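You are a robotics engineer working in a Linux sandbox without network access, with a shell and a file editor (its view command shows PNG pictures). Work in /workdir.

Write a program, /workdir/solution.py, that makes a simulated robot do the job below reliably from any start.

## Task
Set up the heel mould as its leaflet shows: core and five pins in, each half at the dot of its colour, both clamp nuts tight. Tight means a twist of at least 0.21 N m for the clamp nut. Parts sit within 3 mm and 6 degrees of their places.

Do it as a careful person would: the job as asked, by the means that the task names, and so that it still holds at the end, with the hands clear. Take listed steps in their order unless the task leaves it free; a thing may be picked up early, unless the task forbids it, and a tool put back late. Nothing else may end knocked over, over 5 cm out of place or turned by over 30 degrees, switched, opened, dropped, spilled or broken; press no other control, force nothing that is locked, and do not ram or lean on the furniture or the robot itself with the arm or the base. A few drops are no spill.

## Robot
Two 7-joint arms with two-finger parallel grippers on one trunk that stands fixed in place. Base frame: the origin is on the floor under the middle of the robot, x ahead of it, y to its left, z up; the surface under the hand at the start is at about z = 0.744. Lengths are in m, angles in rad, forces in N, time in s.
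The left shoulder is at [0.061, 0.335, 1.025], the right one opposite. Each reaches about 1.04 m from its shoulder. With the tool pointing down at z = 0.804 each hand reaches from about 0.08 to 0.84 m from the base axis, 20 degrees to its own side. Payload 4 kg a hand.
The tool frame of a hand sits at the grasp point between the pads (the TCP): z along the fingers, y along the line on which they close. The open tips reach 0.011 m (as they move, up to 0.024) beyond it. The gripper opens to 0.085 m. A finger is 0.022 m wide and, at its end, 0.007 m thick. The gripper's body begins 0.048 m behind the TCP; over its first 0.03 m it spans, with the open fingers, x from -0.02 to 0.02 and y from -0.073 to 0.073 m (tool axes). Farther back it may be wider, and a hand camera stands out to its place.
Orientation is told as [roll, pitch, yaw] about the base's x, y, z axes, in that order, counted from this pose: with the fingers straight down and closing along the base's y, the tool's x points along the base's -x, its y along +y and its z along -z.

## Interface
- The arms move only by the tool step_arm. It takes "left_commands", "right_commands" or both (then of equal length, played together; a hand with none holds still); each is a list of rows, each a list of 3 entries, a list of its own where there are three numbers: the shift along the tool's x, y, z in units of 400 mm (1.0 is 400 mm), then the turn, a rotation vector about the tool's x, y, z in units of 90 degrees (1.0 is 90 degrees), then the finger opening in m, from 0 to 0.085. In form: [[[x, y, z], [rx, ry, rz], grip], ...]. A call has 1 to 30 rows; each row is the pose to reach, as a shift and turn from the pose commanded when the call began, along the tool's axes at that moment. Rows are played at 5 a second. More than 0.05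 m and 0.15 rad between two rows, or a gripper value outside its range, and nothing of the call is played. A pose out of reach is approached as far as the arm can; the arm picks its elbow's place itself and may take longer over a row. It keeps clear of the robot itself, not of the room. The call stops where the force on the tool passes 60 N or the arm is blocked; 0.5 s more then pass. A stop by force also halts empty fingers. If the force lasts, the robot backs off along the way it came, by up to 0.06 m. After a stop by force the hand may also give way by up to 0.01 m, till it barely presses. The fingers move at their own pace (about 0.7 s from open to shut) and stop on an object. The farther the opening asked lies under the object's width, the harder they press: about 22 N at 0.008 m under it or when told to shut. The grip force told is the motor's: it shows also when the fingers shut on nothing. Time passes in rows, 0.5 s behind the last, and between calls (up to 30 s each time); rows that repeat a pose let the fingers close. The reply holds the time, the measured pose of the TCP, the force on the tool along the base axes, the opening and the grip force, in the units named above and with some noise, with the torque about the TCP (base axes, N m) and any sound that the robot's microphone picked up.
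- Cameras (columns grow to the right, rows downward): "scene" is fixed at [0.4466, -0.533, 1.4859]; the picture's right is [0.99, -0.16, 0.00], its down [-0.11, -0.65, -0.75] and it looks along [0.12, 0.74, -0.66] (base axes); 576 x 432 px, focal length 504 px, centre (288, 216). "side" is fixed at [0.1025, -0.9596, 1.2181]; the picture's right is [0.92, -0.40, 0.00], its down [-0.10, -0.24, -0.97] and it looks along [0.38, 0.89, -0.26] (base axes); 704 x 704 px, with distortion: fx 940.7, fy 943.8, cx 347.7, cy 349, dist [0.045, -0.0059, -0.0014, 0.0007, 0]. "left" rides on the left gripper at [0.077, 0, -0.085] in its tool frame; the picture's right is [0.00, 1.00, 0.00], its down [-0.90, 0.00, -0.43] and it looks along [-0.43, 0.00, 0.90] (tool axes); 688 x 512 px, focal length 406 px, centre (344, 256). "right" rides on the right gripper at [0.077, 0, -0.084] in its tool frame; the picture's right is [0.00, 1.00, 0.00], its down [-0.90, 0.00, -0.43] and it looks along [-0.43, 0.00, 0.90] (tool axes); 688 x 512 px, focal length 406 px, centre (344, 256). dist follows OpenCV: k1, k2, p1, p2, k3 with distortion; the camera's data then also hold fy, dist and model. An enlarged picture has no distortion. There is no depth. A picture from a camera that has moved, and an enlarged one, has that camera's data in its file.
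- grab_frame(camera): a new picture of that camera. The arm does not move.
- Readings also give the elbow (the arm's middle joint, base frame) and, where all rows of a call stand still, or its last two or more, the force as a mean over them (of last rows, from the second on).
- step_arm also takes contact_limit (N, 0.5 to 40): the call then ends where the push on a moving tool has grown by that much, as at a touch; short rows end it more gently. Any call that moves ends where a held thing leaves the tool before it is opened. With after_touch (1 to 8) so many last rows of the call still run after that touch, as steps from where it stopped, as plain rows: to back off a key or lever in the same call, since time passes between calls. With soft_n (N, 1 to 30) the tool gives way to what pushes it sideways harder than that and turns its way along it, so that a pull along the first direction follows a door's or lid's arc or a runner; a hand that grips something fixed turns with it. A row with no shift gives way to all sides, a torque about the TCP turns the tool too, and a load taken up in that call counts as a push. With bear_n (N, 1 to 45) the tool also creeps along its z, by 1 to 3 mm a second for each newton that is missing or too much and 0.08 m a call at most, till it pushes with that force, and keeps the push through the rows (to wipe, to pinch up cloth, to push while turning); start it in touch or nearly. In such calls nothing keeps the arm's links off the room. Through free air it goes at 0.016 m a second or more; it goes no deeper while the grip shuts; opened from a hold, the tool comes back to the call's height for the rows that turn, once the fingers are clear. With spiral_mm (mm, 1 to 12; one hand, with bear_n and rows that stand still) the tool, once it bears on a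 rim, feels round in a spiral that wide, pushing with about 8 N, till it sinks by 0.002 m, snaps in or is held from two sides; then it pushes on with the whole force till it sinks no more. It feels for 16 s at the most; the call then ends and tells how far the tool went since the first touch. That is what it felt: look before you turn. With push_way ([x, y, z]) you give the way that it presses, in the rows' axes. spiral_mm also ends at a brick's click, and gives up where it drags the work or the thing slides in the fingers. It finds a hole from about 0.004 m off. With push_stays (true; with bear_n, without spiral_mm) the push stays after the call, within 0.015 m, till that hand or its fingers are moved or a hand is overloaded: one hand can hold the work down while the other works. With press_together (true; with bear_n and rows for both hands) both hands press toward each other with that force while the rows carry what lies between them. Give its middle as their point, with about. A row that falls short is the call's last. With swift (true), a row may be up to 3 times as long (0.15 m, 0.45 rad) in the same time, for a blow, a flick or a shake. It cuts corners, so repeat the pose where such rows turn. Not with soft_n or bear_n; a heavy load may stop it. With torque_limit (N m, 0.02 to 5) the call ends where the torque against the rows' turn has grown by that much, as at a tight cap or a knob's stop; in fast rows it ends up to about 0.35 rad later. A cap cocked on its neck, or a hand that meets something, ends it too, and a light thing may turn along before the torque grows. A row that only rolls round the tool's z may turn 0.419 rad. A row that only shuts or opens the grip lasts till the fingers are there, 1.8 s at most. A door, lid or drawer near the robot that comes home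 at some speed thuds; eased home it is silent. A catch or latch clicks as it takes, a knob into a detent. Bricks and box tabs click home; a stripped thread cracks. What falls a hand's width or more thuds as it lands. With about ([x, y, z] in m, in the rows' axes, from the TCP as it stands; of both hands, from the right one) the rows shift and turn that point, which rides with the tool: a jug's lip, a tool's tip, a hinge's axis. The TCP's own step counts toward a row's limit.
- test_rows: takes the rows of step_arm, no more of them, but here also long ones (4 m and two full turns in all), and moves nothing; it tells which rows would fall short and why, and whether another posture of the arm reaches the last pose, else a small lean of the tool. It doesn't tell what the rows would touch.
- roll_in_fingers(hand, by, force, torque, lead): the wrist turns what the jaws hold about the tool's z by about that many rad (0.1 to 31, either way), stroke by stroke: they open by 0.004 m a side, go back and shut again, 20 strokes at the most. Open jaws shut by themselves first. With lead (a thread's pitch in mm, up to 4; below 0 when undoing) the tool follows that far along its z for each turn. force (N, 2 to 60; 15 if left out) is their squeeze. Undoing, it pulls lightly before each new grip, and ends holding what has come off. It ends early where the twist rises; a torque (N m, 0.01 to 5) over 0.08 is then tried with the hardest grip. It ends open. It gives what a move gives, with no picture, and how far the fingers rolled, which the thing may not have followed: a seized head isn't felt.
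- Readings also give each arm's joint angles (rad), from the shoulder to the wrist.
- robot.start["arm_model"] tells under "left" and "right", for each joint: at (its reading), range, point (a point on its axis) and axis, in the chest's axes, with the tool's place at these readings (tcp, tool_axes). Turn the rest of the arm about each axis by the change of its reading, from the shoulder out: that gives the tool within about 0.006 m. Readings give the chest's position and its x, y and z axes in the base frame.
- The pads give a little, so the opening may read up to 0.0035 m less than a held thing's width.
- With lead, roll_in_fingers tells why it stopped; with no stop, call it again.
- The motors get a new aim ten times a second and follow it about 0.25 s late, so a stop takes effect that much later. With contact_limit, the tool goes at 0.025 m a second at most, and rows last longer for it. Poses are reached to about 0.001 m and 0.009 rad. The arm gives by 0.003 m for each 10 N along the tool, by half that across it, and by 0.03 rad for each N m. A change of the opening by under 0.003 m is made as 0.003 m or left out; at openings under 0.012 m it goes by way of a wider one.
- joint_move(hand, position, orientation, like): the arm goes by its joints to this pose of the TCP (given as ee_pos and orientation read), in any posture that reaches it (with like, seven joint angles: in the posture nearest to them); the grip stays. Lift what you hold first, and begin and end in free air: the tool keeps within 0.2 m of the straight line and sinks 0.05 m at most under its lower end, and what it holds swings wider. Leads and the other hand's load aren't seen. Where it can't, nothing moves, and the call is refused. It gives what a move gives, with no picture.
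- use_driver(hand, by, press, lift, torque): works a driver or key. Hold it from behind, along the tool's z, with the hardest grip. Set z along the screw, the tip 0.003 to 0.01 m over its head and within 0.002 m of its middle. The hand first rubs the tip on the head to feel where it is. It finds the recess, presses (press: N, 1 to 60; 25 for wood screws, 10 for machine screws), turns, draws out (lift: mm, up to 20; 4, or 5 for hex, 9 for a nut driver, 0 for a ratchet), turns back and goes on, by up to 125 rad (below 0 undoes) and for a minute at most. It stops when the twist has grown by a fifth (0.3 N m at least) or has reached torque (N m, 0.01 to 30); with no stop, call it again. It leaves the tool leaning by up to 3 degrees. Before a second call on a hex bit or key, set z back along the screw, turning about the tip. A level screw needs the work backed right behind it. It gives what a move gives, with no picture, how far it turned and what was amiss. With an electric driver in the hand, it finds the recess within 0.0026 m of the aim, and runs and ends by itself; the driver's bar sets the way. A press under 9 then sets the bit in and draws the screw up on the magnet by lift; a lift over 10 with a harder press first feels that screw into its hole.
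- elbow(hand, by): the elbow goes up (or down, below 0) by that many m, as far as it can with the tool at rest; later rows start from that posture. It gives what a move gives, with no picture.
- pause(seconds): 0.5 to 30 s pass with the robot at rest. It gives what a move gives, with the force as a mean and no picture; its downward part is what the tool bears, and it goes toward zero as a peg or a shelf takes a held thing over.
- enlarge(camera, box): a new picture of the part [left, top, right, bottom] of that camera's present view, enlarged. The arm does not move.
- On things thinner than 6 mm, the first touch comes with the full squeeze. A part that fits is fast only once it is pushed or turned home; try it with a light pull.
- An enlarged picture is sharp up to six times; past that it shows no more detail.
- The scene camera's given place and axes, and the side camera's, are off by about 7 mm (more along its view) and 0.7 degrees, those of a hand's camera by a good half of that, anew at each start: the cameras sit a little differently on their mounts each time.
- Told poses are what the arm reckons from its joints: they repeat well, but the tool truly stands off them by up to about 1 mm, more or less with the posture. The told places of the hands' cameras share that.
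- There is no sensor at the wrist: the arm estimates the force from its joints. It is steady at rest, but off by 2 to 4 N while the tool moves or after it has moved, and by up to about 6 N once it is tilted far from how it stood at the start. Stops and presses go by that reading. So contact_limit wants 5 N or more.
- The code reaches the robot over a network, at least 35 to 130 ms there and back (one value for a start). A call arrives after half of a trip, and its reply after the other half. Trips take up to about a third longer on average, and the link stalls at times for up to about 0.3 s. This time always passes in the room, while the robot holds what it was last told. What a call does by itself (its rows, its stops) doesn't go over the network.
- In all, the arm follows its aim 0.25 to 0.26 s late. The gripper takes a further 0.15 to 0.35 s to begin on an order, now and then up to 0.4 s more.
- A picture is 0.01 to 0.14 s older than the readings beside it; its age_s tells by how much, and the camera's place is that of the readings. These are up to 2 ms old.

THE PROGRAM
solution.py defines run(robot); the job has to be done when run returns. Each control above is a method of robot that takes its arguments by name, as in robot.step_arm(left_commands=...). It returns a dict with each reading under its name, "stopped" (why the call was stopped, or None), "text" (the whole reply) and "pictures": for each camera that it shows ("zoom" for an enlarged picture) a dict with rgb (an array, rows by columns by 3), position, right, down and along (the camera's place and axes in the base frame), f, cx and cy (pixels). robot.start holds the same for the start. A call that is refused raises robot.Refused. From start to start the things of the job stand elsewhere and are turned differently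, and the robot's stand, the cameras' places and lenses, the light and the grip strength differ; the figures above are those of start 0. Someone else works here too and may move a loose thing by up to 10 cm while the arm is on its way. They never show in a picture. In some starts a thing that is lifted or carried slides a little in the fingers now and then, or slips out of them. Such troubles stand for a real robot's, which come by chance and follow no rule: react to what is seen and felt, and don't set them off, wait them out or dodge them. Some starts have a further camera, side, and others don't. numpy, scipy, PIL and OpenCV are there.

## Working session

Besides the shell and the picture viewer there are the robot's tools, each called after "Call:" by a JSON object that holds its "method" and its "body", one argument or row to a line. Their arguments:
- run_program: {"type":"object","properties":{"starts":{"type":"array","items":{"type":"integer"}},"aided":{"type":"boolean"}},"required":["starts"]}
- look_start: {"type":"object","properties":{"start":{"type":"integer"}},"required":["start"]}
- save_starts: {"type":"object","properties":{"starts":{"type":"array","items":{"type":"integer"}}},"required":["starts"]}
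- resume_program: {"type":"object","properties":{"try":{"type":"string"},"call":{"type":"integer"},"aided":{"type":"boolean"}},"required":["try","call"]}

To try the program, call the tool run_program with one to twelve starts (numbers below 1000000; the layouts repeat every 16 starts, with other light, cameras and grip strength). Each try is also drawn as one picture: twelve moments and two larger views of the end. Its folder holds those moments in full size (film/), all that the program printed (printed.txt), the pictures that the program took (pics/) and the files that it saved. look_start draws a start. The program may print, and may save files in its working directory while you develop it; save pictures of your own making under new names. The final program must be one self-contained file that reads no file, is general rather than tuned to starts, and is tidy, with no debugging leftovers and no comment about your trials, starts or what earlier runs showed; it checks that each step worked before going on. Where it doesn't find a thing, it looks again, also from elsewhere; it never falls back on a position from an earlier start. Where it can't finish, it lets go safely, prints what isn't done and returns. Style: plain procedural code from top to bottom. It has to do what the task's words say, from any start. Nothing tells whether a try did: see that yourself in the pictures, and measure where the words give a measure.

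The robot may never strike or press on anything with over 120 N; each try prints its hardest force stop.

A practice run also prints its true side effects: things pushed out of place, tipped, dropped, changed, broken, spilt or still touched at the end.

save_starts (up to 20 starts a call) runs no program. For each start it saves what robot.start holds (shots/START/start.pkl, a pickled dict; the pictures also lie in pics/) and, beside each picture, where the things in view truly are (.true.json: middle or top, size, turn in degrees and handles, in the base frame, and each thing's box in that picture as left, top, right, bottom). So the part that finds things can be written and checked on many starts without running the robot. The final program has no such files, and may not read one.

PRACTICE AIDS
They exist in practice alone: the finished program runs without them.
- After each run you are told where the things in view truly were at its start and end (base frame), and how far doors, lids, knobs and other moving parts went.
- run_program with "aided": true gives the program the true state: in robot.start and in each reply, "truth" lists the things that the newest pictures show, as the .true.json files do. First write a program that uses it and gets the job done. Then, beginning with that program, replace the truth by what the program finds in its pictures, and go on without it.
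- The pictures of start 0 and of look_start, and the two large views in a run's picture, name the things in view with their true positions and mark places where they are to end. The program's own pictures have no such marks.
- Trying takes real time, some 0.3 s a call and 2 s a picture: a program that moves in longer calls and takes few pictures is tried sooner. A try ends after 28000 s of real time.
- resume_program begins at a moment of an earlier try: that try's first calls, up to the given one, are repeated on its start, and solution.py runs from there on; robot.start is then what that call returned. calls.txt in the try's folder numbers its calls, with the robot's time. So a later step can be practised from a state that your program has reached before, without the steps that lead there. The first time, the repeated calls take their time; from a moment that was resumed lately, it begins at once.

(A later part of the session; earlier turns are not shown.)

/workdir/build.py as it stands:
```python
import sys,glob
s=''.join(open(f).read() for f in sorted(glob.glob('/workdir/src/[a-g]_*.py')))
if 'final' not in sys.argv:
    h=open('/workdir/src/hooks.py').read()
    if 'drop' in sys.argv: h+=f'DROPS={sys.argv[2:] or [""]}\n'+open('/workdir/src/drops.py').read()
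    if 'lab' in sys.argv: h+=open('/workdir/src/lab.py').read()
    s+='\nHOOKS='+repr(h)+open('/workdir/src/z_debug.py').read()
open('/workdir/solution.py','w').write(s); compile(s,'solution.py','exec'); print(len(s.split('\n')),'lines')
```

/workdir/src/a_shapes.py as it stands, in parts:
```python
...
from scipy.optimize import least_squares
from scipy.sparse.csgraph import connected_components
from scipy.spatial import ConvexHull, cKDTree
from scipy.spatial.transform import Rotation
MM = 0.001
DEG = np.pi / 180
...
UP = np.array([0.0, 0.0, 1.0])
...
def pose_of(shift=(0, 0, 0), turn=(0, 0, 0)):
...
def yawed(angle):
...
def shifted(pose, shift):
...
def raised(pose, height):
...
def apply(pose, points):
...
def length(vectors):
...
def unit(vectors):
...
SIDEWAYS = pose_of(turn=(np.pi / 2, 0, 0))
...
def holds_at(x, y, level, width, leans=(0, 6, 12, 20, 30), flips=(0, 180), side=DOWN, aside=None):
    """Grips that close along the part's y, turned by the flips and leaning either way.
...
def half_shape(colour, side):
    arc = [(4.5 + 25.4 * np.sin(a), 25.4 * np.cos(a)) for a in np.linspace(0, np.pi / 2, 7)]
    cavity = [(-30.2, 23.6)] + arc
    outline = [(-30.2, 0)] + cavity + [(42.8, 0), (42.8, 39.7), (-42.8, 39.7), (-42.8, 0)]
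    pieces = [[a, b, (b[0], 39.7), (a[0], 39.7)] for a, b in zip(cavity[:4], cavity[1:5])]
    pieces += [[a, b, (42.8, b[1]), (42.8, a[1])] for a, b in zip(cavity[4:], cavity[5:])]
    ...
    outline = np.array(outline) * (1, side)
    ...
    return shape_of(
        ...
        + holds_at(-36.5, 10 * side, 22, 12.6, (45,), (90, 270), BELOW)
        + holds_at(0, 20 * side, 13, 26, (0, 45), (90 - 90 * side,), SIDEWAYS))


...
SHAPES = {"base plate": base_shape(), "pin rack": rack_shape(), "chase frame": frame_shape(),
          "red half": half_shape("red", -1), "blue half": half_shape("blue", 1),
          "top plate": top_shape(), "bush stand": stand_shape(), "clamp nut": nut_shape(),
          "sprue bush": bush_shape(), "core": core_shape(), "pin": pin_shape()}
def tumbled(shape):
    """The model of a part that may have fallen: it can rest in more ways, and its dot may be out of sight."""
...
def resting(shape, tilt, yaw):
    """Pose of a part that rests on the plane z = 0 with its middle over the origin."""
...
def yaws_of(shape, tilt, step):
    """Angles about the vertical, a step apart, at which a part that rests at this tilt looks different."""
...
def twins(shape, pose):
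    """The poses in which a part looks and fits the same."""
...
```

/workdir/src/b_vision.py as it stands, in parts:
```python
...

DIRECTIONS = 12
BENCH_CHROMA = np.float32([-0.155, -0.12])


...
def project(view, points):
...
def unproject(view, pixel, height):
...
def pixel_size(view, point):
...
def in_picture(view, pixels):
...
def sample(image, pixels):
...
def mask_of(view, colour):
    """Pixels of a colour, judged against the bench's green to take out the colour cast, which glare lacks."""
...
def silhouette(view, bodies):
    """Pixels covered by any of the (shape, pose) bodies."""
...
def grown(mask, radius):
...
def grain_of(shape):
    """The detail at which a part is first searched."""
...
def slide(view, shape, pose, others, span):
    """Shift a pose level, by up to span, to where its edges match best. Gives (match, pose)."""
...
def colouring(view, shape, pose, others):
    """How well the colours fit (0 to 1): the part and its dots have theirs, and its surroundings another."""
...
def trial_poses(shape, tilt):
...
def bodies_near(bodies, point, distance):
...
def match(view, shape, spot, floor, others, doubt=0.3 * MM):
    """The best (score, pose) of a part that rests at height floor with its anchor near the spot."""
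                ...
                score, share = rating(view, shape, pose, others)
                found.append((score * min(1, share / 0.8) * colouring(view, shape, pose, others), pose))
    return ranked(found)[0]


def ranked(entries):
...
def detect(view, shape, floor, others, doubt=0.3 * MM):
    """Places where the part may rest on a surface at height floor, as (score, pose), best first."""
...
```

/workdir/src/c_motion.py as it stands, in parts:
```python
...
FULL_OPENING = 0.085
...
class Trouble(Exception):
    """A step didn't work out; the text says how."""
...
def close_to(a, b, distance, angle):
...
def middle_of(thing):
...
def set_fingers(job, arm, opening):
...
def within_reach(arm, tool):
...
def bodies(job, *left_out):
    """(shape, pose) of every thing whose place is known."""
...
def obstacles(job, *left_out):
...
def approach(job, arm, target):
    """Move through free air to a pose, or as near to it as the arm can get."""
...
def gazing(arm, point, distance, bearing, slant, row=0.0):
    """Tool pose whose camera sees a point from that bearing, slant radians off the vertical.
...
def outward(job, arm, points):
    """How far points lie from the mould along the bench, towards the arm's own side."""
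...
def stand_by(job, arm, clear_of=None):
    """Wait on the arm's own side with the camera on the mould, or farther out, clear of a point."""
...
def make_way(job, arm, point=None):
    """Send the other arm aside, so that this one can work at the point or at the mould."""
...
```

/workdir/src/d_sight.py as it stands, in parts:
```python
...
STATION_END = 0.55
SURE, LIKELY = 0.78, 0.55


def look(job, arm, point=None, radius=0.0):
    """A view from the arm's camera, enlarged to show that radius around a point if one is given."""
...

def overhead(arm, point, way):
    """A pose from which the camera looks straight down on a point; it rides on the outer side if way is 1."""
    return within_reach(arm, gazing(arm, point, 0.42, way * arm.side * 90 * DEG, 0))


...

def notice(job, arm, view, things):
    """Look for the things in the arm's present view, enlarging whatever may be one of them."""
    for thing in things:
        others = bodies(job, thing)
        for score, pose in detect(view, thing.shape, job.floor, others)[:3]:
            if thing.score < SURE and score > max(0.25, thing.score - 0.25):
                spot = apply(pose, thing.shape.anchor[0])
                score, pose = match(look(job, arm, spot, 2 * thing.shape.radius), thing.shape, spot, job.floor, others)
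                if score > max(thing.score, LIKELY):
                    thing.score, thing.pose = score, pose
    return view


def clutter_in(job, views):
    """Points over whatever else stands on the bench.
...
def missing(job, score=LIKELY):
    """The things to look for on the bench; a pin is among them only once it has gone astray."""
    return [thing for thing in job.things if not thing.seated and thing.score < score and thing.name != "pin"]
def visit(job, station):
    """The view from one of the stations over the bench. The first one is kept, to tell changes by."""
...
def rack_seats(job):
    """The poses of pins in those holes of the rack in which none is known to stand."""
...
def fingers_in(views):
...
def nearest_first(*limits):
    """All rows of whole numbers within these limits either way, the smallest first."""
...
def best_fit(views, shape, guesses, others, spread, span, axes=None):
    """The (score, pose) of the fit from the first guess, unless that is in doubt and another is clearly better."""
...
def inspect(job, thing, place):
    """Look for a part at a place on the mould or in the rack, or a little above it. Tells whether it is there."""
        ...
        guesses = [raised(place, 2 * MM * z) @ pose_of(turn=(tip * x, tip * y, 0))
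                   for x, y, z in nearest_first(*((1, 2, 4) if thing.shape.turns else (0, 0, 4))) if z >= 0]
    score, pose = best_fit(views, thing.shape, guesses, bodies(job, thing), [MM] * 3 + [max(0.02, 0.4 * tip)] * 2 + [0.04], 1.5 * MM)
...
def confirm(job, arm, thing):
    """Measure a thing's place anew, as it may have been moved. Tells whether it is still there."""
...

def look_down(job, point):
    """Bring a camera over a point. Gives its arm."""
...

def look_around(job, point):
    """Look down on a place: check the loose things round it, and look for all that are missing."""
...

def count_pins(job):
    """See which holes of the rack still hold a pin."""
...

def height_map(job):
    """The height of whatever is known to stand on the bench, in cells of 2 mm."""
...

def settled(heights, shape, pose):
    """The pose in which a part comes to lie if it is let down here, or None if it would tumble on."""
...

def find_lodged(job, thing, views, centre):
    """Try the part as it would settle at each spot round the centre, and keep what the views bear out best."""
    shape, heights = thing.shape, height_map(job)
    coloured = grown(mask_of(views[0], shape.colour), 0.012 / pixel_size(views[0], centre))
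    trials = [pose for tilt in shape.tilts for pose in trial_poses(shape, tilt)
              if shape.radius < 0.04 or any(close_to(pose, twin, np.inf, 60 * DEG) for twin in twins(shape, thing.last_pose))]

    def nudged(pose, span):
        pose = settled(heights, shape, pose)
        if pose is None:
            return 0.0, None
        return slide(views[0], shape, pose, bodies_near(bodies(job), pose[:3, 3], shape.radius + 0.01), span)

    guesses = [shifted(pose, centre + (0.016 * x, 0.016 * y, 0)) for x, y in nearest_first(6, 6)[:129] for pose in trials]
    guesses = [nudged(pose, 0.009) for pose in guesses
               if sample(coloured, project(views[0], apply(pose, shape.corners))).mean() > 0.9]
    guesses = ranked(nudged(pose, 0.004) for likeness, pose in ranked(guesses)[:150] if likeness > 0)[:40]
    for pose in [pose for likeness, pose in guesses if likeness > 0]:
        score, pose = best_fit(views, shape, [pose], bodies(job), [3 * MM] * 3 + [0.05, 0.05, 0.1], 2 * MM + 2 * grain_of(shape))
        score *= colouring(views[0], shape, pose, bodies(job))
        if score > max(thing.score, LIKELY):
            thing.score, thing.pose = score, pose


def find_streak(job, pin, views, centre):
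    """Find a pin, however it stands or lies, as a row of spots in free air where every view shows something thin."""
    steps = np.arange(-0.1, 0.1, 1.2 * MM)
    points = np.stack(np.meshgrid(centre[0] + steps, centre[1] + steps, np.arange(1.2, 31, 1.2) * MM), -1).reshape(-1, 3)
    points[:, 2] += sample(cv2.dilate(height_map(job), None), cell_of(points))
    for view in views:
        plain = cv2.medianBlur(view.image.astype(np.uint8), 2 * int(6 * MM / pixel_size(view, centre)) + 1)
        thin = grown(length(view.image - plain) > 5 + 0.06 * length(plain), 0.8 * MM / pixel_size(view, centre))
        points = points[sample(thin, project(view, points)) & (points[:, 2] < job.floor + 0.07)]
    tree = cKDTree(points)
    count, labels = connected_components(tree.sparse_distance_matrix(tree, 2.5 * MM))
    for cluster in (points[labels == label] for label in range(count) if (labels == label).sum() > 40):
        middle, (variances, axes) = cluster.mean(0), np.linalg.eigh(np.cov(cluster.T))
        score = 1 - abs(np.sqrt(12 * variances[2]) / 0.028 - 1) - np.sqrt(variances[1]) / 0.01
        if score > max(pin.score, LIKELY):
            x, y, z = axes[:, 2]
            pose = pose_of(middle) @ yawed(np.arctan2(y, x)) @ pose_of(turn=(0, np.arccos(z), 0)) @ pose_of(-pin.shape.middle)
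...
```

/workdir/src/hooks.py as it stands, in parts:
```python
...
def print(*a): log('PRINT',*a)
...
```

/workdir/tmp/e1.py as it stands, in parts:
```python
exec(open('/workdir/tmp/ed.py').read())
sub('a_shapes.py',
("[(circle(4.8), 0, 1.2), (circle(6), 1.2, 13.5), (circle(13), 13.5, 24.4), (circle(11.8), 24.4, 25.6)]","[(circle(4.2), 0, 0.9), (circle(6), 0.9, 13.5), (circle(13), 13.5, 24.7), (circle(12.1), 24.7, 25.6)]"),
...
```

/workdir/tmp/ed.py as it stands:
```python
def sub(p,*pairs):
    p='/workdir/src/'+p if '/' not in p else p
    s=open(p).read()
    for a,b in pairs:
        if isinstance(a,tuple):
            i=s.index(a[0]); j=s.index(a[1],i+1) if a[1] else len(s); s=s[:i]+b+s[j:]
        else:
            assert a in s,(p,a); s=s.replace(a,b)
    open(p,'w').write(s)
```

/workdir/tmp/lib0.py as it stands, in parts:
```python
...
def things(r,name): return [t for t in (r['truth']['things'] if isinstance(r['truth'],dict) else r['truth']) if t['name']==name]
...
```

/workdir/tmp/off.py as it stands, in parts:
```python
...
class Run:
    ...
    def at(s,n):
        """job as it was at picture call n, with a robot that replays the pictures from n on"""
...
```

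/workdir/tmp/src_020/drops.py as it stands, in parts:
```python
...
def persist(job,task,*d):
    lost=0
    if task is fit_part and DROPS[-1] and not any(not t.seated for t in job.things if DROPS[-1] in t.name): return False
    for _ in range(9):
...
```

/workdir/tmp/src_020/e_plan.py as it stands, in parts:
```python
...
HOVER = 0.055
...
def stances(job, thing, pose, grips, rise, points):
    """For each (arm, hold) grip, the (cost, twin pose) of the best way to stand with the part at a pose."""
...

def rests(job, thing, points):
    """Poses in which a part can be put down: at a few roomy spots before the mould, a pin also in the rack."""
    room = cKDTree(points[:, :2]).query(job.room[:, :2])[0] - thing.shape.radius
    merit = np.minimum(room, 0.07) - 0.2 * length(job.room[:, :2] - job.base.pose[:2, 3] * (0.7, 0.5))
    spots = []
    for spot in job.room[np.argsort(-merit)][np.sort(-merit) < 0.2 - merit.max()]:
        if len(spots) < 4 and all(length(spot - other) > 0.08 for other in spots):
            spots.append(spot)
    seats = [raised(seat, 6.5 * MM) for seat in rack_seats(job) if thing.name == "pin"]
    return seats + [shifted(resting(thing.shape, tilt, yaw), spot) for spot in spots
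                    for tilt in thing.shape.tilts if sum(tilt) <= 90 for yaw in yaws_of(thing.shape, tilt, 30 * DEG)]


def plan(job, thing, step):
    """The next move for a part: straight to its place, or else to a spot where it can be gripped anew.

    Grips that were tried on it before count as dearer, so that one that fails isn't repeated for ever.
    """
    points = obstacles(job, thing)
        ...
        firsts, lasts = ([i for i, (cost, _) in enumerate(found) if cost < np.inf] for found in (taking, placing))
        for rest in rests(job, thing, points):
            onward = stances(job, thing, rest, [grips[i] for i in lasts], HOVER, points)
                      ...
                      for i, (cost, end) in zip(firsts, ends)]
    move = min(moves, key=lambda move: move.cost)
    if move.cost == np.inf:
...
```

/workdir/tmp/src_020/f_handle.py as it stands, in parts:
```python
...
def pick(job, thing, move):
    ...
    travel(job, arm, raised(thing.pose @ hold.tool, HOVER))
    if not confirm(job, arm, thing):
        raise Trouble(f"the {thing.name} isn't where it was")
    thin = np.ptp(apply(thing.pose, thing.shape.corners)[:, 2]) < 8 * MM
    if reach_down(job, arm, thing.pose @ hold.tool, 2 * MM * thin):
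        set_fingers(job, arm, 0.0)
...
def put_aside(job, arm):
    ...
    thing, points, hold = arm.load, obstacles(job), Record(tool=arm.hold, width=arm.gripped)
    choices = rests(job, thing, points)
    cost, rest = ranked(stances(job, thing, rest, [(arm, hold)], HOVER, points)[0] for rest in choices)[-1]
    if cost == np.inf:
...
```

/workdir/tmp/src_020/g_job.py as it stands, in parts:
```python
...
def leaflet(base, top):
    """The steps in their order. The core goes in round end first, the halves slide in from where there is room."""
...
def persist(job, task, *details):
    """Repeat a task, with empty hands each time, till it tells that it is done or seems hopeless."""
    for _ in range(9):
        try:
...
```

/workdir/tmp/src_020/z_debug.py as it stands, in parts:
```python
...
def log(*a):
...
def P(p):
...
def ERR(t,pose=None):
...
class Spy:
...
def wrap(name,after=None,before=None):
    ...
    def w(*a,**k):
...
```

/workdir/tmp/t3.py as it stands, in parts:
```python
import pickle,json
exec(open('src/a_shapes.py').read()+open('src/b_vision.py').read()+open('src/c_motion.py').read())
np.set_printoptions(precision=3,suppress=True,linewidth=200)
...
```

```bash
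cd /workdir && export OMP_NUM_THREADS=1 OPENBLAS_NUM_THREADS=1 && cat > tmp/e2.py <<'EOF'
exec(open('/workdir/tmp/ed.py').read())
sub('a_shapes.py',("from scipy.sparse.csgraph import connected_components\n",""))
sub('b_vision.py',
("DIRECTIONS = 12\n","DIRECTIONS = 12\nSURE, GOOD, LIKELY = 0.78, 0.68, 0.55\n"),
("""                found.append((score * min(1, share / 0.8) * colouring(view, shape, pose, others), pose))
    return""","""                found.append((score * min(1, share / 0.8) * colouring(view, shape, pose, others), pose))
        if ranked(found)[0][0] > SURE + 0.1:
            break
    return"""))
sub('d_sight.py',
("SURE, LIKELY = 0.78, 0.55\n",""),
(("def notice(","def clutter_in"),'''def notice(job, arm, view, things):
    """Look for the things in the arm's present view, enlarging whatever may be one of them."""
    for thing in things:
        shape, others = thing.shape if thing.last_pose is None else tumbled(thing.shape), bodies(job, thing)
        for score, pose in detect(view, shape, job.floor, others)[:3]:
            if thing.score < SURE and score > max(0.25, thing.score - 0.25):
                spot = apply(pose, shape.anchor[0])
                score, pose = match(look(job, arm, spot, 2 * shape.radius), shape, spot, job.floor, others)
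                if score > max(thing.score, LIKELY):
                    thing.score, thing.pose = score, pose


'''),
('''"""The things to look for on the bench; a pin is among them only once it has gone astray."""''','''"""The things to look for on the bench, apart from the pins, which are too small to be told by their edges."""'''),
("nearest_first(*((1, 2, 4) if thing.shape.turns else (0, 0, 4)))","nearest_first(1, 2 if thing.shape.turns else 1, 4)"),
(("def height_map","def settled"),'''def height_map(job, thing):
    """The height of whatever else is known to stand on the bench, in cells of 2 mm."""
    heights = np.full((800, 700), job.floor, np.float32)
    points = obstacles(job, thing)
    columns, rows = np.clip(np.rint(cell_of(points)), 0, (699, 799)).astype(int).T
    np.maximum.at(heights, (rows, columns), points[:, 2])
    return cv2.erode(cv2.dilate(heights, None), None)


def cell_of(points):
    return (points[..., :2] + (0, 0.8)) / (2 * MM)


'''),
(("def find_lodged",""),'''def find_lodged(job, thing, views, centre):
    """Try the part as it would settle at each spot round the centre, and keep what the views bear out best."""
    shape, heights, others = tumbled(thing.shape), height_map(job, thing), bodies(job, thing)
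    coloured = grown(mask_of(views[0], shape.colour), 0.012 / pixel_size(views[0], centre))
    trials = [pose for tilt in shape.tilts for pose in trial_poses(shape, tilt) if shape.radius < 0.06
              or any(close_to(pose, twin, np.inf, 60 * DEG) for twin in twins(shape, thing.last_pose))]

    def nudged(pose, span):
        pose = settled(heights, shape, pose)
        if pose is None:
            return 0.0, None
        return slide(views[0], shape, pose, bodies_near(others, pose[:3, 3], shape.radius + 0.01), span)

    spots = [centre + (0.016 * x, 0.016 * y, 0) for x, y in nearest_first(6, 6) if np.hypot(x, y) < 6.4]
    guesses = [nudged(shifted(pose, spot), 0.009) for spot in spots for pose in trials
               if sample(coloured, project(views[0], apply(pose, shape.corners) + spot)).mean() > 0.9]
    guesses = ranked(nudged(pose, 0.004) for likeness, pose in ranked(guesses)[:200] if likeness > 0)[:50]
    spread, span = [3 * MM] * 3 + [0.05, 0.05, 0.1], 2 * MM + 2 * grain_of(shape)
    for pose in [pose for likeness, pose in guesses if likeness > 0]:
        score, pose = best_fit(views, shape, [pose], others, spread, span)
        score *= colouring(views[0], shape, pose, others)
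        if score > max(thing.score, LIKELY):
            thing.score, thing.pose = score, pose


def find_fallen(job, thing):
    """Look from three sides for a part that may have come down on other things, near where it was last."""
    centre = apply(thing.last_pose, thing.shape.middle) * (1, 1, 0) + (job.floor + 0.02) * UP
    arm, radius = look_down(job, centre), 0.09 + thing.shape.radius
    views, home = [look(job, arm, centre, radius)], np.arctan2(*(arm.shoulder - centre)[1::-1])
    for bearing in (home - 65 * DEG, home + 65 * DEG):
        approach(job, arm, within_reach(arm, gazing(arm, centre, 0.34, bearing, 28 * DEG)))
        views.append(look(job, arm, centre, radius))
    find_lodged(job, thing, views, centre)


def pin_at(middle, way):
    """The pose of a pin whose top points that way."""
    turn = yawed(np.arctan2(way[1], way[0])) @ pose_of(turn=(0, np.arccos(way[2]), 0))
    return pose_of(middle) @ turn @ pose_of(-SHAPES["pin"].middle)


def trace_pin(job, pin, middle, way):
    """Measure a lying pin by the gleam along its back, which ends square at its foot and pointed at its top."""
    view = look(job, look_down(job, middle, 0.27), middle, 0.03)
    across, along = np.mgrid[-35:36, -110:111] * 0.2
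    gleam = np.float32((abs(across) < 1) & (abs(along) < 14.3))[24:-24, 32:-32]
    for turn in range(-12, 13):
        ahead = apply(yawed(turn * DEG), way)
        grid = middle + MM * (along[..., None] * ahead + across[..., None] * unit(np.cross(UP, ahead)))
        strip = cv2.remap(view.image[..., 2], project(view, grid).astype(np.float32), None, cv2.INTER_LINEAR)
        _, score, _, (x, y) = cv2.minMaxLoc(cv2.matchTemplate(strip, gleam, cv2.TM_CCOEFF_NORMED))
        if score > max(pin.score, LIKELY):
            slopes = np.gradient(strip[y + 5:y + 18, x:x + 157].mean(axis=0))
            pin.score, pin.pose = score, pin_at(grid[y + 11, x + 78], ahead if slopes.max() > -slopes.min() else -ahead)


def streaks(job, view, earlier):
    """How much each pixel shows something thin (0 to 1) that is neither in an earlier view nor a part moved since."""
    corners = np.float32(list(product(*zip((0, 0), view.size))))
    there = project(earlier, np.array([unproject(view, corner, job.floor + 0.01) for corner in corners]))
    then = cv2.warpPerspective(earlier.image, cv2.getPerspectiveTransform(np.float32(there), corners),
                               view.size, flags=cv2.INTER_CUBIC, borderMode=cv2.BORDER_REPLICATE)
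    now, then = (image - cv2.medianBlur(image.clip(0, 255).astype(np.uint8), 13) for image in (view.image, then))
    change = np.min([length(now)] + [length(now - np.roll(then, shift, (0, 1))) for shift in nearest_first(1, 1)], 0)
    moved = bodies(job, *[thing for thing in job.things if thing.last_pose is None])
    return np.tanh(np.maximum(change - 5, 0) / 25) * ~grown(silhouette(view, moved + fingers_in([view])), 3)


def stray_lines(job, pin, views):
    """Lines of a pin's length that the stations' views newly show, as (score, middle, way), the plainest first."""
    marks = [streaks(job, view, station.view) for view, station in zip(views, job.stations)]

    def evidence(points):
        pixels = [project(view, points) for view in views]
        return sum((sample(mark, spots) * in_picture(view, spots)).mean(axis=1)
                   * np.sqrt(length(spots[:, 0] - spots[:, -1]) / 30 + 0.15)
                   for view, mark, spots in zip(views, marks, pixels))

    heights = height_map(job, pin)
    rows, columns = np.indices(heights.shape).reshape(2, -1)
    feet = np.c_[2 * MM * columns, 2 * MM * rows - 0.8, heights.ravel() + 2 * MM]
    ways = np.array([(np.cos(yaw) * np.cos(rise), np.sin(yaw) * np.cos(rise), np.sin(rise))
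                     for rise in np.arange(0, 91, 10) * DEG for yaw in np.arange(0, 360, 4) * DEG])
    lines, apart = [], []
    for foot in feet[np.argsort(-evidence(feet[:, None]))[:400]]:
        points = foot + ways[:, None] * np.linspace(0, 27 * MM, 14)[:, None]
        in_the_open = (points[..., 2] > sample(heights, cell_of(points))).mean(axis=1)
        scores = evidence(points) * in_the_open ** 2 * (1 + 0.15 * (ways[:, 2] == 0))
        lines.append((scores.max(), points[scores.argmax()].mean(axis=0), ways[scores.argmax()]))
    for score, middle, way in ranked(lines):
        if all(length(middle - other) > 0.02 for _, other, _ in apart):
            apart.append((score, middle, way))
    return apart


def find_stray_pin(job, pin):
    """Go over the bench for a pin that has fallen. One that lies is checked from close by."""
    for score, middle, way in stray_lines(job, pin, [visit(job, station) for station in job.stations])[:4]:
        if pin.pose is None and way[2] < 0.4 and score > 0.8:
            trace_pin(job, pin, middle, way)
        if pin.pose is None and score > 1.7:
            pin.score, pin.pose = LIKELY, pin_at(middle, way)


def seek(job, thing, goal):
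    """Find a thing again: at its place, near where it was last, or anywhere on the bench."""
    last = apply(goal if thing.last_pose is None else thing.last_pose, thing.shape.middle)
    if length((last - apply(goal, thing.shape.middle))[:2]) < 0.03:
        for arm in job.arms:
            stand_by(job, arm)
        if inspect(job, thing, goal):
            return
    if thing.name == "pin":
        if last[2] < job.floor + 5 * MM:
            trace_pin(job, thing, np.r_[last[:2], job.floor + 2 * MM], unit(thing.last_pose[:3, 2] * (1, 1, 0)))
        if thing.pose is None:
            look_around(job, last if job.rack.pose is None else middle_of(job.rack))
            comb_bench(job, job.rack, last)
            count_pins(job)
        if thing.pose is None:
            find_stray_pin(job, thing)
    else:
        look_around(job, last)
        if thing.score < GOOD and thing.last_pose is not None:
            find_fallen(job, thing)
        comb_bench(job, thing, last)
    if thing.pose is None:
        job.things.sort(key=lambda other: other is thing)
        raise Trouble(f"the {thing.name} is nowhere to be seen")
'''),
(("def look_down","def look_around"),'''def look_down(job, point, distance=0.42):
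    """Bring a camera over a point. Gives its arm."""
    arm = max(job.arms, key=lambda arm: outward(job, arm, point))
    way = 1 if outward(job, arm, point) > 0.25 else -1
    make_way(job, arm)
    approach(job, arm, overhead(arm, np.r_[point[:2], job.floor], way, distance))
    set_fingers(job, arm, FULL_OPENING)
    return arm


'''),
("def overhead(arm, point, way):","def overhead(arm, point, way, distance=0.42):"),
("gazing(arm, point, 0.42, way","gazing(arm, point, distance, way"),
("def count_pins(job):",'''def comb_bench(job, thing, point):
    """Visit the stations, those near the point first, till the thing is found."""
    for station in sorted(job.stations, key=lambda station: (-outward(job, station.arm, point),
                                                             length(station.point - point))):
        if thing.score < GOOD:
            notice(job, station.arm, visit(job, station), [thing])


def count_pins(job):'''),
)
sub('e_plan.py',
(("def rests(","def plan("),'''def rests(job, thing, points):
    """Poses in which a part can be put down: at a few roomy spots before the mould, a pin also in the rack.

    Gives (rank, pose); the lower the rank, the nearer the part is to standing upright.
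    """
    room = cKDTree(points[:, :2]).query(job.room[:, :2])[0] - thing.shape.radius
    merit = np.minimum(room, 0.07) - 0.2 * length(job.room[:, :2] - job.base.pose[:2, 3] * (0.7, 0.5))
    spots = []
    for spot in job.room[np.argsort(-merit)][np.sort(-merit) < 0.2 - merit.max()]:
        if len(spots) < 4 and all(length(spot - other) > 0.08 for other in spots):
            spots.append(spot)
    seats = [(-1, raised(seat, 6.5 * MM)) for seat in rack_seats(job) if thing.name == "pin"]
    return seats + [(rank, shifted(resting(thing.shape, tilt, yaw), spot)) for spot in spots
                    for rank, tilt in enumerate(tumbled(thing.shape).tilts)
                    for yaw in yaws_of(thing.shape, tilt, 30 * DEG)]


'''),
(("        for rest in rests(job, thing, points):","    move = min(moves"),'''        for rank, rest in rests(job, thing, points):
            onward = stances(job, thing, rest, [grips[i] for i in lasts], HOVER, points)
            onward = min([40] + [cost + placing[i][0] for i, (cost, _) in zip(lasts, onward)])
            ends = stances(job, thing, rest, [grips[i] for i in firsts], HOVER, points)
            moves += [Record(cost=2 + 3 * max(rank, 0) + taking[i][0] + cost + onward, grip=i, end=end, final=False)
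                      for i, (cost, end) in zip(firsts, ends)]
'''),
("seats = [(-1, raised","seats = [(0, raised"),("3 * max(rank, 0)","3 * rank"))
sub('f_handle.py',
("    choices = rests(job, thing, points)\n","    choices = [rest for rank, rest in rests(job, thing, points) if rank == 0]\n"),
("""    if not confirm(job, arm, thing):
        raise Trouble(f"the {thing.name} isn't where it was")
    thin = np.ptp(apply(thing.pose, thing.shape.corners)[:, 2]) < 8 * MM
""","""    stray = thing.name == "pin" and thing.pose[2, 2] < 0.97
    if not stray and not confirm(job, arm, thing):
        raise Trouble(f"the {thing.name} isn't where it was")
    thin = np.ptp(apply(thing.pose, thing.shape.corners)[:, 2]) < 8 * MM
"""))
sub('g_job.py',("for _ in range(9):","for _ in range(16):"))
EOF
python3 tmp/e2.py; python3 build.py; cat tmp/t6.py
```

```text
1810 lines
exec(open('tmp/off.py').read())
for d in sys.argv[1:]:
    if not os.path.exists(d+'/job.pkl'): continue
    r=Run(int(d.split('/')[-1][:3]),int(d.split('start')[1])); job=r.job; job.rack=r.thing('pin rack')
    if not any(t.name=='pin' for t in job.things):
        for s in rack_seats(job): job.things.append(thing_of('pin')); job.things[-1].pose=s
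    out=[]
    for st in leaflet(job.base,r.thing('top plate')):
        t=next(t for t in job.things if t.name==st.name and not t.seated); t0=time.time(); o=st.name[:4]
        try:
            for k in range(4):
                if t.pose is None: break
                m=plan(job,t,st); o+=f" {m.arm.hand[0]}{np.degrees(np.arccos(min(1,-(m.start@m.hold.tool)[2,2]))):.0f}/{np.degrees(np.arccos(min(1,-(m.end@m.hold.tool)[2,2]))):.0f}:{m.cost:.1f}"+('x' if m.hold.width!=t.shape.holds[0].width else ''); t.pose=m.end
                if m.final: break
        except Trouble: o+=' FAIL'
        t.pose,t.seated=st.host.pose@st.goal,True
        if k or 'FAIL' in o or 'x' in o or m.cost>2.5: out.append(o+(f' ({time.time()-t0:.0f}s)' if time.time()-t0>1.5 else ''))
    print(d[-8:],' | '.join(out),flush=True)
```

```bash
cd /workdir && export OMP_NUM_THREADS=1 OPENBLAS_NUM_THREADS=1 && python3 - <<'EOF'
exec(open('/workdir/tmp/ed.py').read())
sub('d_sight.py',("    if length((last - apply(goal, thing.shape.middle))[:2]) < 0.03:","    if thing.last_pose is not None and length((last - apply(goal, thing.shape.middle))[:2]) < 0.03:"))
EOF
cat > tmp/t31.py <<'EOF'
exec(open('tmp/off.py').read())
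r=Run(20,18); job=r.job; job.rack=r.thing('pin rack'); rng=np.random.default_rng(1)
names=sys.argv[1].split(','); done=set()
for st in leaflet(job.base,r.thing('top plate')):
    t=next(t for t in job.things if t.name==st.name and not t.seated)
    if any(n in t.name for n in names) and t.name not in done:
        done.add(t.name)
        pts=obstacles(job,t); d=cKDTree(pts[:,:2]).query(job.room[:,:2])[0]; ok=job.room[(d>t.shape.radius+.01)&(length(job.room-job.base.pose[:3,3])<0.28)]
        for tilt in tumbled(t.shape).tilts[t.name!='pin':]:
          for rep in range(int(sys.argv[2])):
            t.pose=shifted(resting(t.shape,tilt,rng.uniform(0,7)),ok[rng.integers(len(ok))]); t.tried=[]; o=f'{t.name} {np.round(tilt)} {np.round(t.pose[:2,3],2)}'; t0=time.time()
            try:
                for k in range(5):
                    m=plan(job,t,st); o+=f" {m.arm.hand[0]}{np.degrees(np.arccos(min(1,-(m.start@m.hold.tool)[2,2]))):.0f}/{np.degrees(np.arccos(min(1,-(m.end@m.hold.tool)[2,2]))):.0f}w{m.hold.width*1e3:.0f}:{m.cost:.1f}>{np.degrees(np.arccos(np.clip(m.end[2,2],-1,1))):.0f}"; t.pose=m.end
                    if t.name=='pin' and m.end[2,2]>.9: t.pose=raised(t.pose,-.0065)
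                    if m.final: break
                else: o+=' LOOP'
            except Trouble: o+=' FAIL'
            print(o,f'({time.time()-t0:.0f}s)',flush=True)
    t.pose,t.seated=st.host.pose@st.goal,True
EOF
(timeout 550 python3 tmp/t31.py "red half,core,bush" 2 > tmp/o1.txt 2>&1 &) ; timeout 550 python3 tmp/t31.py nut 1 > tmp/o2.txt 2>&1;  timeout 250 python3 tmp/t31.py pin 8 >> tmp/o2.txt 2>&1; cat tmp/o1.txt tmp/o2.txt
```

```text
core [90  0] [0.6  0.09] l45/45w35:8.7>0 r0/0w25:0.6>0 (1s)
core [90  0] [ 0.76 -0.31] r0/0w35:47.2>90 l45/45w35:8.2>0 r0/0w25:0.6>0 (2s)
core [  0 -90] [ 0.45 -0.01] l45/45w25:7.5>0 r0/0w25:0.5>0 (1s)
core [  0 -90] [0.44 0.02] r45/45w25:7.7>0 r0/0w25:0.4>0 (1s)
red half [90  0] [ 0.45 -0.11] l45/45w13:49.9>90 r45/45w13:9.8>0 r0/0w15:1.5>0 (3s)
red half [90  0] [ 0.49 -0.04] r45/45w13:50.3>90 r45/45w13:50.4>90 l45/45w13:8.4>0 r0/0w15:1.4>0 (4s)
red half [ 0 90] [0.65 0.11] FAIL (1s)
red half [ 0 90] [0.65 0.08] l60/30w15:5.2>0 (1s)
red half [  0 -90] [ 0.48 -0.04] l45/45w26:21.0>90 r60/30w15:5.1>0 (2s)
red half [  0 -90] [ 0.62 -0.32] FAIL (1s)
red half [  0 180] [ 0.73 -0.36] r45/45w13:51.5>90 l45/45w13:8.4>0 r0/0w15:1.4>0 (2s)
red half [  0 180] [ 0.4 -0.2] l0/0w15:54.4>180 l45/45w13:50.3>90 r45/45w13:9.8>0 r0/0w15:1.5>0 (4s)
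red half [-90   0] [0.53 0.09] l45/45w26:19.4>90 r70/20w15:6.1>0 (2s)
red half [-90   0] [ 0.43 -0.05] r45/45w26:22.7>90 r60/30w15:6.4>0 (2s)
sprue bush [ 0 61] [ 0.56 -0.35] r31/30w26:3.4>0 (0s)
sprue bush [ 0 61] [0.54 0.08] l41/20w26:3.4>0 (0s)
sprue bush [ 0 90] [ 0.4 -0. ] l45/45w26:4.9>0 (0s)
sprue bush [ 0 90] [ 0.68 -0.38] r30/60w26:4.9>0 (0s)
sprue bush [  0 180] [ 0.67 -0.35] r45/45w26:17.7>90 l30/60w26:4.9>0 (4s)
sprue bush [  0 180] [0.44 0.03] l45/45w26:17.7>90 l45/45w26:4.9>0 (4s)
clamp nut [90.  0.] [0.68 0.12] l13/45w29:32.6>45 r45/0w29:3.1>0 (2s)
clamp nut [89. 16.] [0.78 0.08] FAIL (1s)
clamp nut [84. 32.] [0.47 0.03] l8/45w29:31.9>45 r45/0w29:3.1>0 (2s)
clamp nut [77. 46.] [0.5  0.02] l18/45w29:33.6>45 r45/0w29:3.1>0 (2s)
clamp nut [68. 59.] [ 0.48 -0.15] r45/45w29:7.9>0 r0/0w29:0.3>0 (2s)
clamp nut [45.  0.] [ 0.53 -0.32] r33/12w29:6.6>0 r0/0w29:0.3>0 (4s)
clamp nut [43. 13.] [0.73 0.06] l15/45w29:8.4>0 r0/0w29:0.3>0 (2s)
clamp nut [37. 25.] [0.69 0.08] l15/30w29:5.5>0 r0/0w29:0.3>0 (2s)
clamp nut [  0 180] [0.54 0.03] l45/45w29:53.3>90 l3/45w29:30.0>45 r45/0w29:3.1>0 (4s)
pin [ 0 90] [ 0.67 -0.36] r30/60w4:9.0>0 r6/6w4:1.0>0 (2s)
pin [ 0 90] [ 0.78 -0.34] r15/0w30:43.4>90 r30/60w4:8.0>0 r6/6w4:1.0>0 (4s)
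pin [ 0 90] [ 0.44 -0.16] r30/60w4:8.0>0 r6/6w4:1.0>0 (3s)
pin [ 0 90] [0.48 0.02] l0/0w4:42.4>90 r30/60w4:7.9>0 r6/6w4:1.0>0 (6s)
pin [ 0 90] [0.44 0.01] r30/60w4:8.0>0 r6/6w4:1.0>0 (3s)
pin [ 0 90] [ 0.5 -0.1] r0/0w4:42.5>90 l45/45w4:8.5>0 r6/6w4:1.0>0 (5s)
pin [ 0 90] [ 0.72 -0.25] r0/0w4:42.4>90 r30/60w4:7.9>0 r6/6w4:1.0>0 (4s)
pin [ 0 90] [0.67 0.13] l45/45w4:10.0>0 r6/6w4:1.0>0 (2s)
```

```bash
cd /workdir && export OMP_NUM_THREADS=1 OPENBLAS_NUM_THREADS=1 && python3 - <<'EOF'
exec(open('/workdir/tmp/ed.py').read())
sub('a_shapes.py',("        + holds_at(0, 20 * side, 13, 26, (0, 45), (90 - 90 * side,), SIDEWAYS))",
"""        + [hold for x, lean in ((0, 0), (0, 45), (-32, 90), (32, 90))
           for hold in holds_at(x, 20 * side, 13, 26, (lean,), (90 - 90 * side,), SIDEWAYS)])"""))
sub('drops.py',("if DROPS[-1] in t.name)","if t.name.endswith(DROPS[-1]))"),("range(9)","range(12)"))
open('/workdir/src/hooks.py','a').write('''wrap('trace_pin',lambda r,job,t,*a:log(' TRACED',round(t.score,2),P(t.pose),ERR(t)))
wrap('stray_lines',lambda r,*a:log(' LINES',[(round(float(s),1),np.round(m*1e3).tolist(),round(float(w[2]),1)) for s,m,w in r[:3]]))
''')
EOF
timeout 550 python3 tmp/t31.py "half" 2 | grep -c -E "FAIL|LOOP"; python3 build.py drop; cat tmp/sum.py
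```

```text
2
1811 lines
import sys,glob,re
for run in sys.argv[1:]:
  for d in sorted(glob.glob(f'/workdir/runs/{int(run):03d}_*'),key=lambda d:int(d.split('start')[1])):
    try: L=open(d+'/log.txt').read().split('\n')
    except OSError: print(d,'no log'); continue
    print('==',d.split('/')[-1],L[-2],'tight:',''.join(l.split()[-1][0] for l in L if ' tight ' in l))
    for l in L:
        l=re.sub(r'the force on the tool changed by as much.*','TOUCH',l); l=re.sub(r'; the commanded.*| yaw .*','',l); l=re.sub(r'-?\b0\.0\b','0',l); l=re.sub(' +',' ',l)
        m=re.search(r'(again|load|inspect) [a-z ]+ (True |False )?([01]\.?\d*) \(',l)
        if re.search('PRINT (?!CRASH|The heel)|] CRASH|SEEK|FALLEN|DROP|SOUGHT|RELAY|REFUSED|TWIST|sound|SLID|STUCK|WEAK|out of reach',l) or ('stopped in' in l and 'TOUCH' not in l) or ('roll_in' in l and 'stopped' in l and 'torque asked' not in l) or (m and (float(m[3])<0.68 or m[2]=='False ' and 'nut' not in l)): print('  ',l[:170])
```

Call:
{"method": "run_program", "body": {
  "starts": [1],
  "aided": true
}}

```text
start 1: the program ran to its end; ended at 1230 s after 715 calls; force stops 0; side effects: none; picture: runs/025_start1/film.png
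truly, at the start (base frame, m): pocket core middle [0.554, 0.128, 0.748], turned -16.0 degrees; core pin middle [0.728, -0.024, 0.755], turned -91.0 degrees; core pin middle [0.727, -0.056, 0.755], turned -91.0 degrees; core pin middle [0.727, -0.088, 0.755], turned -91.0 degrees; core pin middle [0.726, -0.12, 0.755], turned -91.0 degrees; core pin middle [0.726, -0.152, 0.755], turned -91.0 degrees; chase frame middle [0.574, -0.284, 0.741], turned -6.0 degrees; red dot mould half middle [0.627, 0.129, 0.748], turned -85.0 degrees; blue dot mould half middle [0.744, 0.035, 0.748], turned 162.0 degrees; top plate middle [0.367, 0.052, 0.742], turned -76.0 degrees; sprue bush middle [0.546, -0.399, 0.747], turned 176.0 degrees; clamp nut middle [0.47, -0.154, 0.744], turned -82.0 degrees; clamp nut middle [0.414, -0.247, 0.744], turned 84.0 degrees; red block heel middle [0.492, -0.516, 0.757], turned -84.0 degrees; red block heel middle [0.577, -0.525, 0.757], turned -116.0 degrees; gold trim plate middle [0.649, -0.462, 0.739], turned -81.0 degrees
truly, at the end (base frame, m): pocket core middle [0.597, -0.101, 0.758], turned -96.0 degrees; core pin middle [0.581, -0.083, 0.76], turned -151.0 degrees; core pin middle [0.688, -0.127, 0.737], turned 142.0 degrees; core pin middle [0.594, -0.127, 0.76], turned -79.0 degrees; core pin middle [0.611, -0.118, 0.76], turned 114.0 degrees; core pin middle [0.616, -0.086, 0.76], turned 145.0 degrees; chase frame middle [0.597, -0.105, 0.763], turned -96.0 degrees; red dot mould half middle [0.576, -0.102, 0.77], turned -96.0 degrees; blue dot mould half middle [0.617, -0.106, 0.77], turned -96.0 degrees; top plate middle [0.481, -0.045, 0.742], turned -108.0 degrees; sprue bush middle [0.546, -0.399, 0.747], turned 176.0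 degrees; clamp nut middle [0.47, -0.154, 0.744], turned -82.0 degrees; clamp nut middle [0.414, -0.247, 0.744], turned 84.0 degrees; red block heel middle [0.492, -0.516, 0.757], turned -84.0 degrees; red block heel middle [0.577, -0.525, 0.757], turned -116.0 degrees; gold trim plate middle [0.649, -0.462, 0.739], turned -81.0 degrees
```

```bash
cd /workdir && sed -i 's/SEEK|FALLEN/TRACED|LINES|SEEK|FALLEN/' tmp/sum.py && python3 tmp/sum.py 25 | cut -c1-160 | head -90
```

```text
== 025_start1 [715 1230s] cpu 108 tight: 
   [81 156s] DROP core 1 13 (-226.1 -62.5 75.9 | 0 0.1 80.5)
   [81 156s] SEEK core [562. 105. 98.]
   [84 162s] again red half 0.09 () err [-33.8 -3.9 -1.1] tilt 0
   [87 162s] SOUGHT core 0.88 (597.0 79.3 746.9 | 90.0 0 124.9) err [ 0.7 -0.2 -0.1] tilt 90
   [87 162s] PLAN core left RELAY 7.6 (594.2 73.0 759.2 | 0 45.0 -145.1) (352.7 -125.0 766.1 | 0 -45.0 0)
   [99 199s] SEEK core [ 365. -128. -0.]
   [105 219s] SOUGHT core 0.82 (351.8 -120.3 755.5 | -179.1 -90.0 -2.7) err [-0.2 4.3 3.9] tilt 180
   [105 219s] PLAN core left RELAY 7.6 (347.4 -120.2 765.4 | 0 -45.0 -1.8) (376.7 -118.3 764.7 | 0 45.0 30.0)
   [110 241s] again core 0.27 () err [-0.2 4.3 3.9] tilt 180
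   [110 241s] PRINT the core isn't where it was
   [110 241s] SEEK core [ 378. -121. 21.]
   [116 260s] SOUGHT core 0.82 (365.3 -128.6 734.2 | 0 0 -92.1) err [ 0.4 -0. -0.8] tilt 180
   [144 305s] DROP pin 4 7 (2.6 63.9 73.3 | -0.2 0 160.8)
   [144 305s] SEEK pin [ 638. -100. 95.]
   [150 310s] inspect pin False 0.14 (-0.3 -1.4 -0.2 | 5.4 -2.8 -0.1) err [-113.1 2.9 4.1] tilt 0
   [161 326s] inspect pin False 0.19 (0.3 0.3 4.0 | -7.0 -8.0 0.5) err [-2. -2.6 3. ] tilt 0
   [197 374s] LINES [(2.9, [660.0, -115.0, 772.0], 1.0), (1.2, [722.0, -158.0, 763.0], 0.8), (0.9, [676.0, -103.0, 736.0], 0)]
   [197 374s] SOUGHT pin 0.55 (657.8 -116.1 756.9 | 0 10.0 24.0) err [-65.9 5. 16.7] tilt 0
   [209 401s] load pin 0.81 (0.6 -1.0 0.7 | 0 7.8 0.1) SLID err [-110.2 -0.2 31. ] tilt 0
   [221 416s] inspect pin True 0.65 (1.6 0.2 -0.3 | 0.1 -2.3 0) err [-110.4 0.6 4.1] tilt 0
   [231 438s] DROP pin 4 7 (-49.6 38.3 73.4 | 0.2 0.2 -72.8)
   [231 438s] SEEK pin [611. -70. 94.]
   [244 462s] inspect pin False 0.22 (-0.2 1.0 2.4 | -5.8 -7.8 0.4) err [-2.7 -3.3 1.4] tilt 0
   [260 462s] inspect pin False 0.11 (0.1 -0.3 -0.3 | -2.0 0.6 0) err [-0.1 -0.9 -1.1] tilt 0
   [280 510s] LINES [(3.2, [640.0, -60.0, 772.0], 1.0), (1.2, [726.0, -152.0, 766.0], 1.0), (1.1, [728.0, -24.0, 766.0], 1.0)]
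   [280 510s] SOUGHT pin 0.55 (642.2 -62.2 756.9 | 0 10.0 140.0) err [-86.8 -4.5 16.7] tilt 0
   [292 534s] load pin 0.88 (-0.1 -1.1 0 | -0.1 -10.2 0) SLID err [-143.7 6.9 31. ] tilt 0
   [313 567s] DROP pin 12 23 (-19.6 58.0 73.5 | 0 -2.9 -135.3)
   [313 567s] SEEK pin [651. -95. 96.]
   [326 586s] inspect pin False 0.19 (1.1 0.3 3.9 | -6.9 -9.1 0.6) err [-2. -2.2 2.9] tilt 0
   [338 586s] inspect pin False 0.11 (0.1 -0.2 -0.7 | -1.8 0.5 0) err [ 0.4 -0.7 -1.4] tilt 0
   [342 586s] inspect pin False 0.12 (0 0 -0.6 | -1.3 -0.3 0) err [-0.1 -1.1 -1.3] tilt 0
   [362 636s] LINES [(4.0, [655.0, -111.0, 758.0], 0), (1.3, [721.0, -150.0, 764.0], 0.9), (1.2, [722.0, -59.0, 764.0], 0.9)]
   [365 649s] TRACED 0.69 (649.4 -96.2 758.4 | 70.0 90.0 0) err [-71.5 9.7 3.4] tilt 0
   [365 649s] SOUGHT pin 0.69 (649.4 -96.2 758.4 | 70.0 90.0 0) err [-71.5 9.7 3.4] tilt 0
   [384 691s] STUCK (0.7 -0.1 15.3 | 0 0.1 0) [-0.4, 1.8, 1.2]
   [391 695s] STUCK (0.6 0.1 15.5 | -0.1 0.3 0.1) [-1.1, 2.0, 0.9]
   [401 702s] STUCK (1.9 0.2 16.4 | 0.1 -0.1 0.1) [-1.8, -0.1, -0.9]
   [408 707s] STUCK (0.3 0.2 14.6 | 0 0.1 0) [-2.4, 0.7, -0.7]
   [409 707s] PRINT the pin won't go in
   [421 718s] SEEK pin [ 726. -153. 11.]
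   [442 738s] SOUGHT pin 0.9 (727.8 -89.5 739.4 | -0.7 1.0 89.3) err [ 0.6 -1.2 -0.6] tilt 0
   [473 782s] DROP pin 12 19 (8.4 56.2 73.3 | 0.4 0.4 -115.1)
   [473 782s] SEEK pin [ 646. -120. 94.]
   [489 803s] inspect pin False 0.1 (0.5 -0.2 -0.8 | -0.1 -2.0 0) err [ 1. -1.8 -1.6] tilt 0
   [493 803s] inspect pin False 0.13 (-0.8 0.7 -0.1 | -0.3 2.3 0) err [-0.5 -1.8 -0.9] tilt 0
   [497 803s] inspect pin False 0.1 (0.1 -0.3 -0.4 | -1.5 1.7 0) err [ 0.6 -1.2 -1.1] tilt 0
   [501 803s] inspect pin False 0.11 (1.0 -0.1 -0.3 | -1.4 -1.2 0) err [-0.2 -1. -1.1] tilt 0
   [521 853s] LINES [(3.2, [652.0, -120.0, 772.0], 1.0), (1.4, [722.0, -120.0, 764.0], 0.9), (1.3, [722.0, -91.0, 764.0], 0.9)]
   [521 853s] SOUGHT pin 0.55 (652.0 -120.0 756.9 | 0 0 0) err [-74. -0. 16.9] tilt 0
   [553 905s] DROP pin 3 8 (26.7 83.8 73.5 | -0.1 -0.3 -91.7)
   [553 905s] SEEK pin [ 653. -134. 95.]
   [565 926s] inspect pin False 0.12 (-0.2 0.8 -0.3 | 1.2 -1.5 0) err [-0.1 -2.4 -1.1] tilt 0
   [569 926s] inspect pin False 0.09 (-0.8 1.1 -0.2 | 0.8 3.3 0) err [-0.1 -1.7 -1. ] tilt 0
   [573 926s] inspect pin False 0.1 (0.3 0.3 -0.1 | -0.9 1.2 0) err [-0.2 -1.2 -0.9] tilt 0
   [577 926s] inspect pin False 0.1 (0.2 0.2 -0.7 | -0.1 2.0 0) err [ 0.5 -1.1 -1.5] tilt 0
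   [581 926s] inspect pin False 0.13 (-0.2 0 -0.2 | -1.2 1.9 0) err [-0.1 -1.5 -1. ] tilt 0
   [601 977s] LINES [(5.5, [688.0, -127.0, 736.0], 0), (1.8, [680.0, -127.0, 758.0], 0), (1.2, [721.0, -89.0, 764.0], 0.9)]
   [604 991s] TRACED 0.9 (678.5 -138.0 736.2 | -52.0 90.0 0) err [-38.2 -6.2 -18.8] tilt 0
   [604 991s] SOUGHT pin 0.9 (678.5 -138.0 736.2 | -52.0 90.0 0) err [-38.2 -6.2 -18.8] tilt 0
   [604 991s] PRINT there is no way to grip the pin where it is
   [604 991s] PRINT GAVE UP pin [([-94.0, 122.0, -1.0], 0), ([-62.0, 124.0, -1.0], 0), ([-30.0, 128.0, -1.0], 0), ([1.0, 130.0, -1.0], 0), ([33.0, 133.0, -1.0],
   [612 1008s] DROP chase frame 3 20 (156.9 -0.5 73.4 | 0.2 -0.2 -100.3)
   [612 1008s] SEEK chase frame [ 583. -248. 96.]
   [616 1016s] SOUGHT chase frame 0.93 (581.3 -273.6 734.2 | 0 0 169.8) err [ 7.3 10.4 -0.3] tilt 0
   [642 1068s] DROP red half 7 9 (-34.6 8.8 80.4 | -0.2 0.1 1.2)
   [642 1068s] SEEK red half [ 598. -105. 103.]
   [646 1072s] inspect red half False 0.19 (-0.7 0.4 -0.3 | 0 0.1 1.2) err [137.6 -84.4 21.1] tilt 0
   [649 1081s] SOUGHT red half 0.92 (459.9 -21.3 734.2 | 0 0 -100.4) err [ 0.4 0.3 -0.8] tilt 0
   [665 1114s] PLAN blue half left RELAY 5.9 (742.9 21.4 775.4 | 0 12.0 162.4) (322.2 -132.5 775.4 | 0 12.0 0)
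   [676 1140s] DROP blue half 12 26 (-63.2 -21.2 91.4 | -1.0 -10.3 -175.6)
   [676 1140s] SEEK blue half [566. -51. 113.]
   [681 1145s] SOUGHT blue half 0.95 (522.2 -40.7 734.1 | 0 0 83.3) err [ 0.5 -0.4 -0.9] tilt 0
   [709 1211s] DROP top plate 7 10 (-34.4 -61.1 73.1 | 0.2 -0.2 4.2)
   [709 1211s] SEEK top plate [568. -85. 94.]
   [714 1223s] SOUGHT top plate 0.92 (481.5 -45.7 734.1 | 0 0 72.3) err [ 0.5 -0.7 -0.9] tilt 0
   [714 1223s] PRINT there is no way to grip the top plate where it is
   [714 1223s] PRINT GAVE UP top plate [([-47.0, -122.0, -14.0], 0)]
   [715 1230s] PRINT Not done: top plate, sprue bush, clamp nut, clamp nut, tightening the nuts.
```

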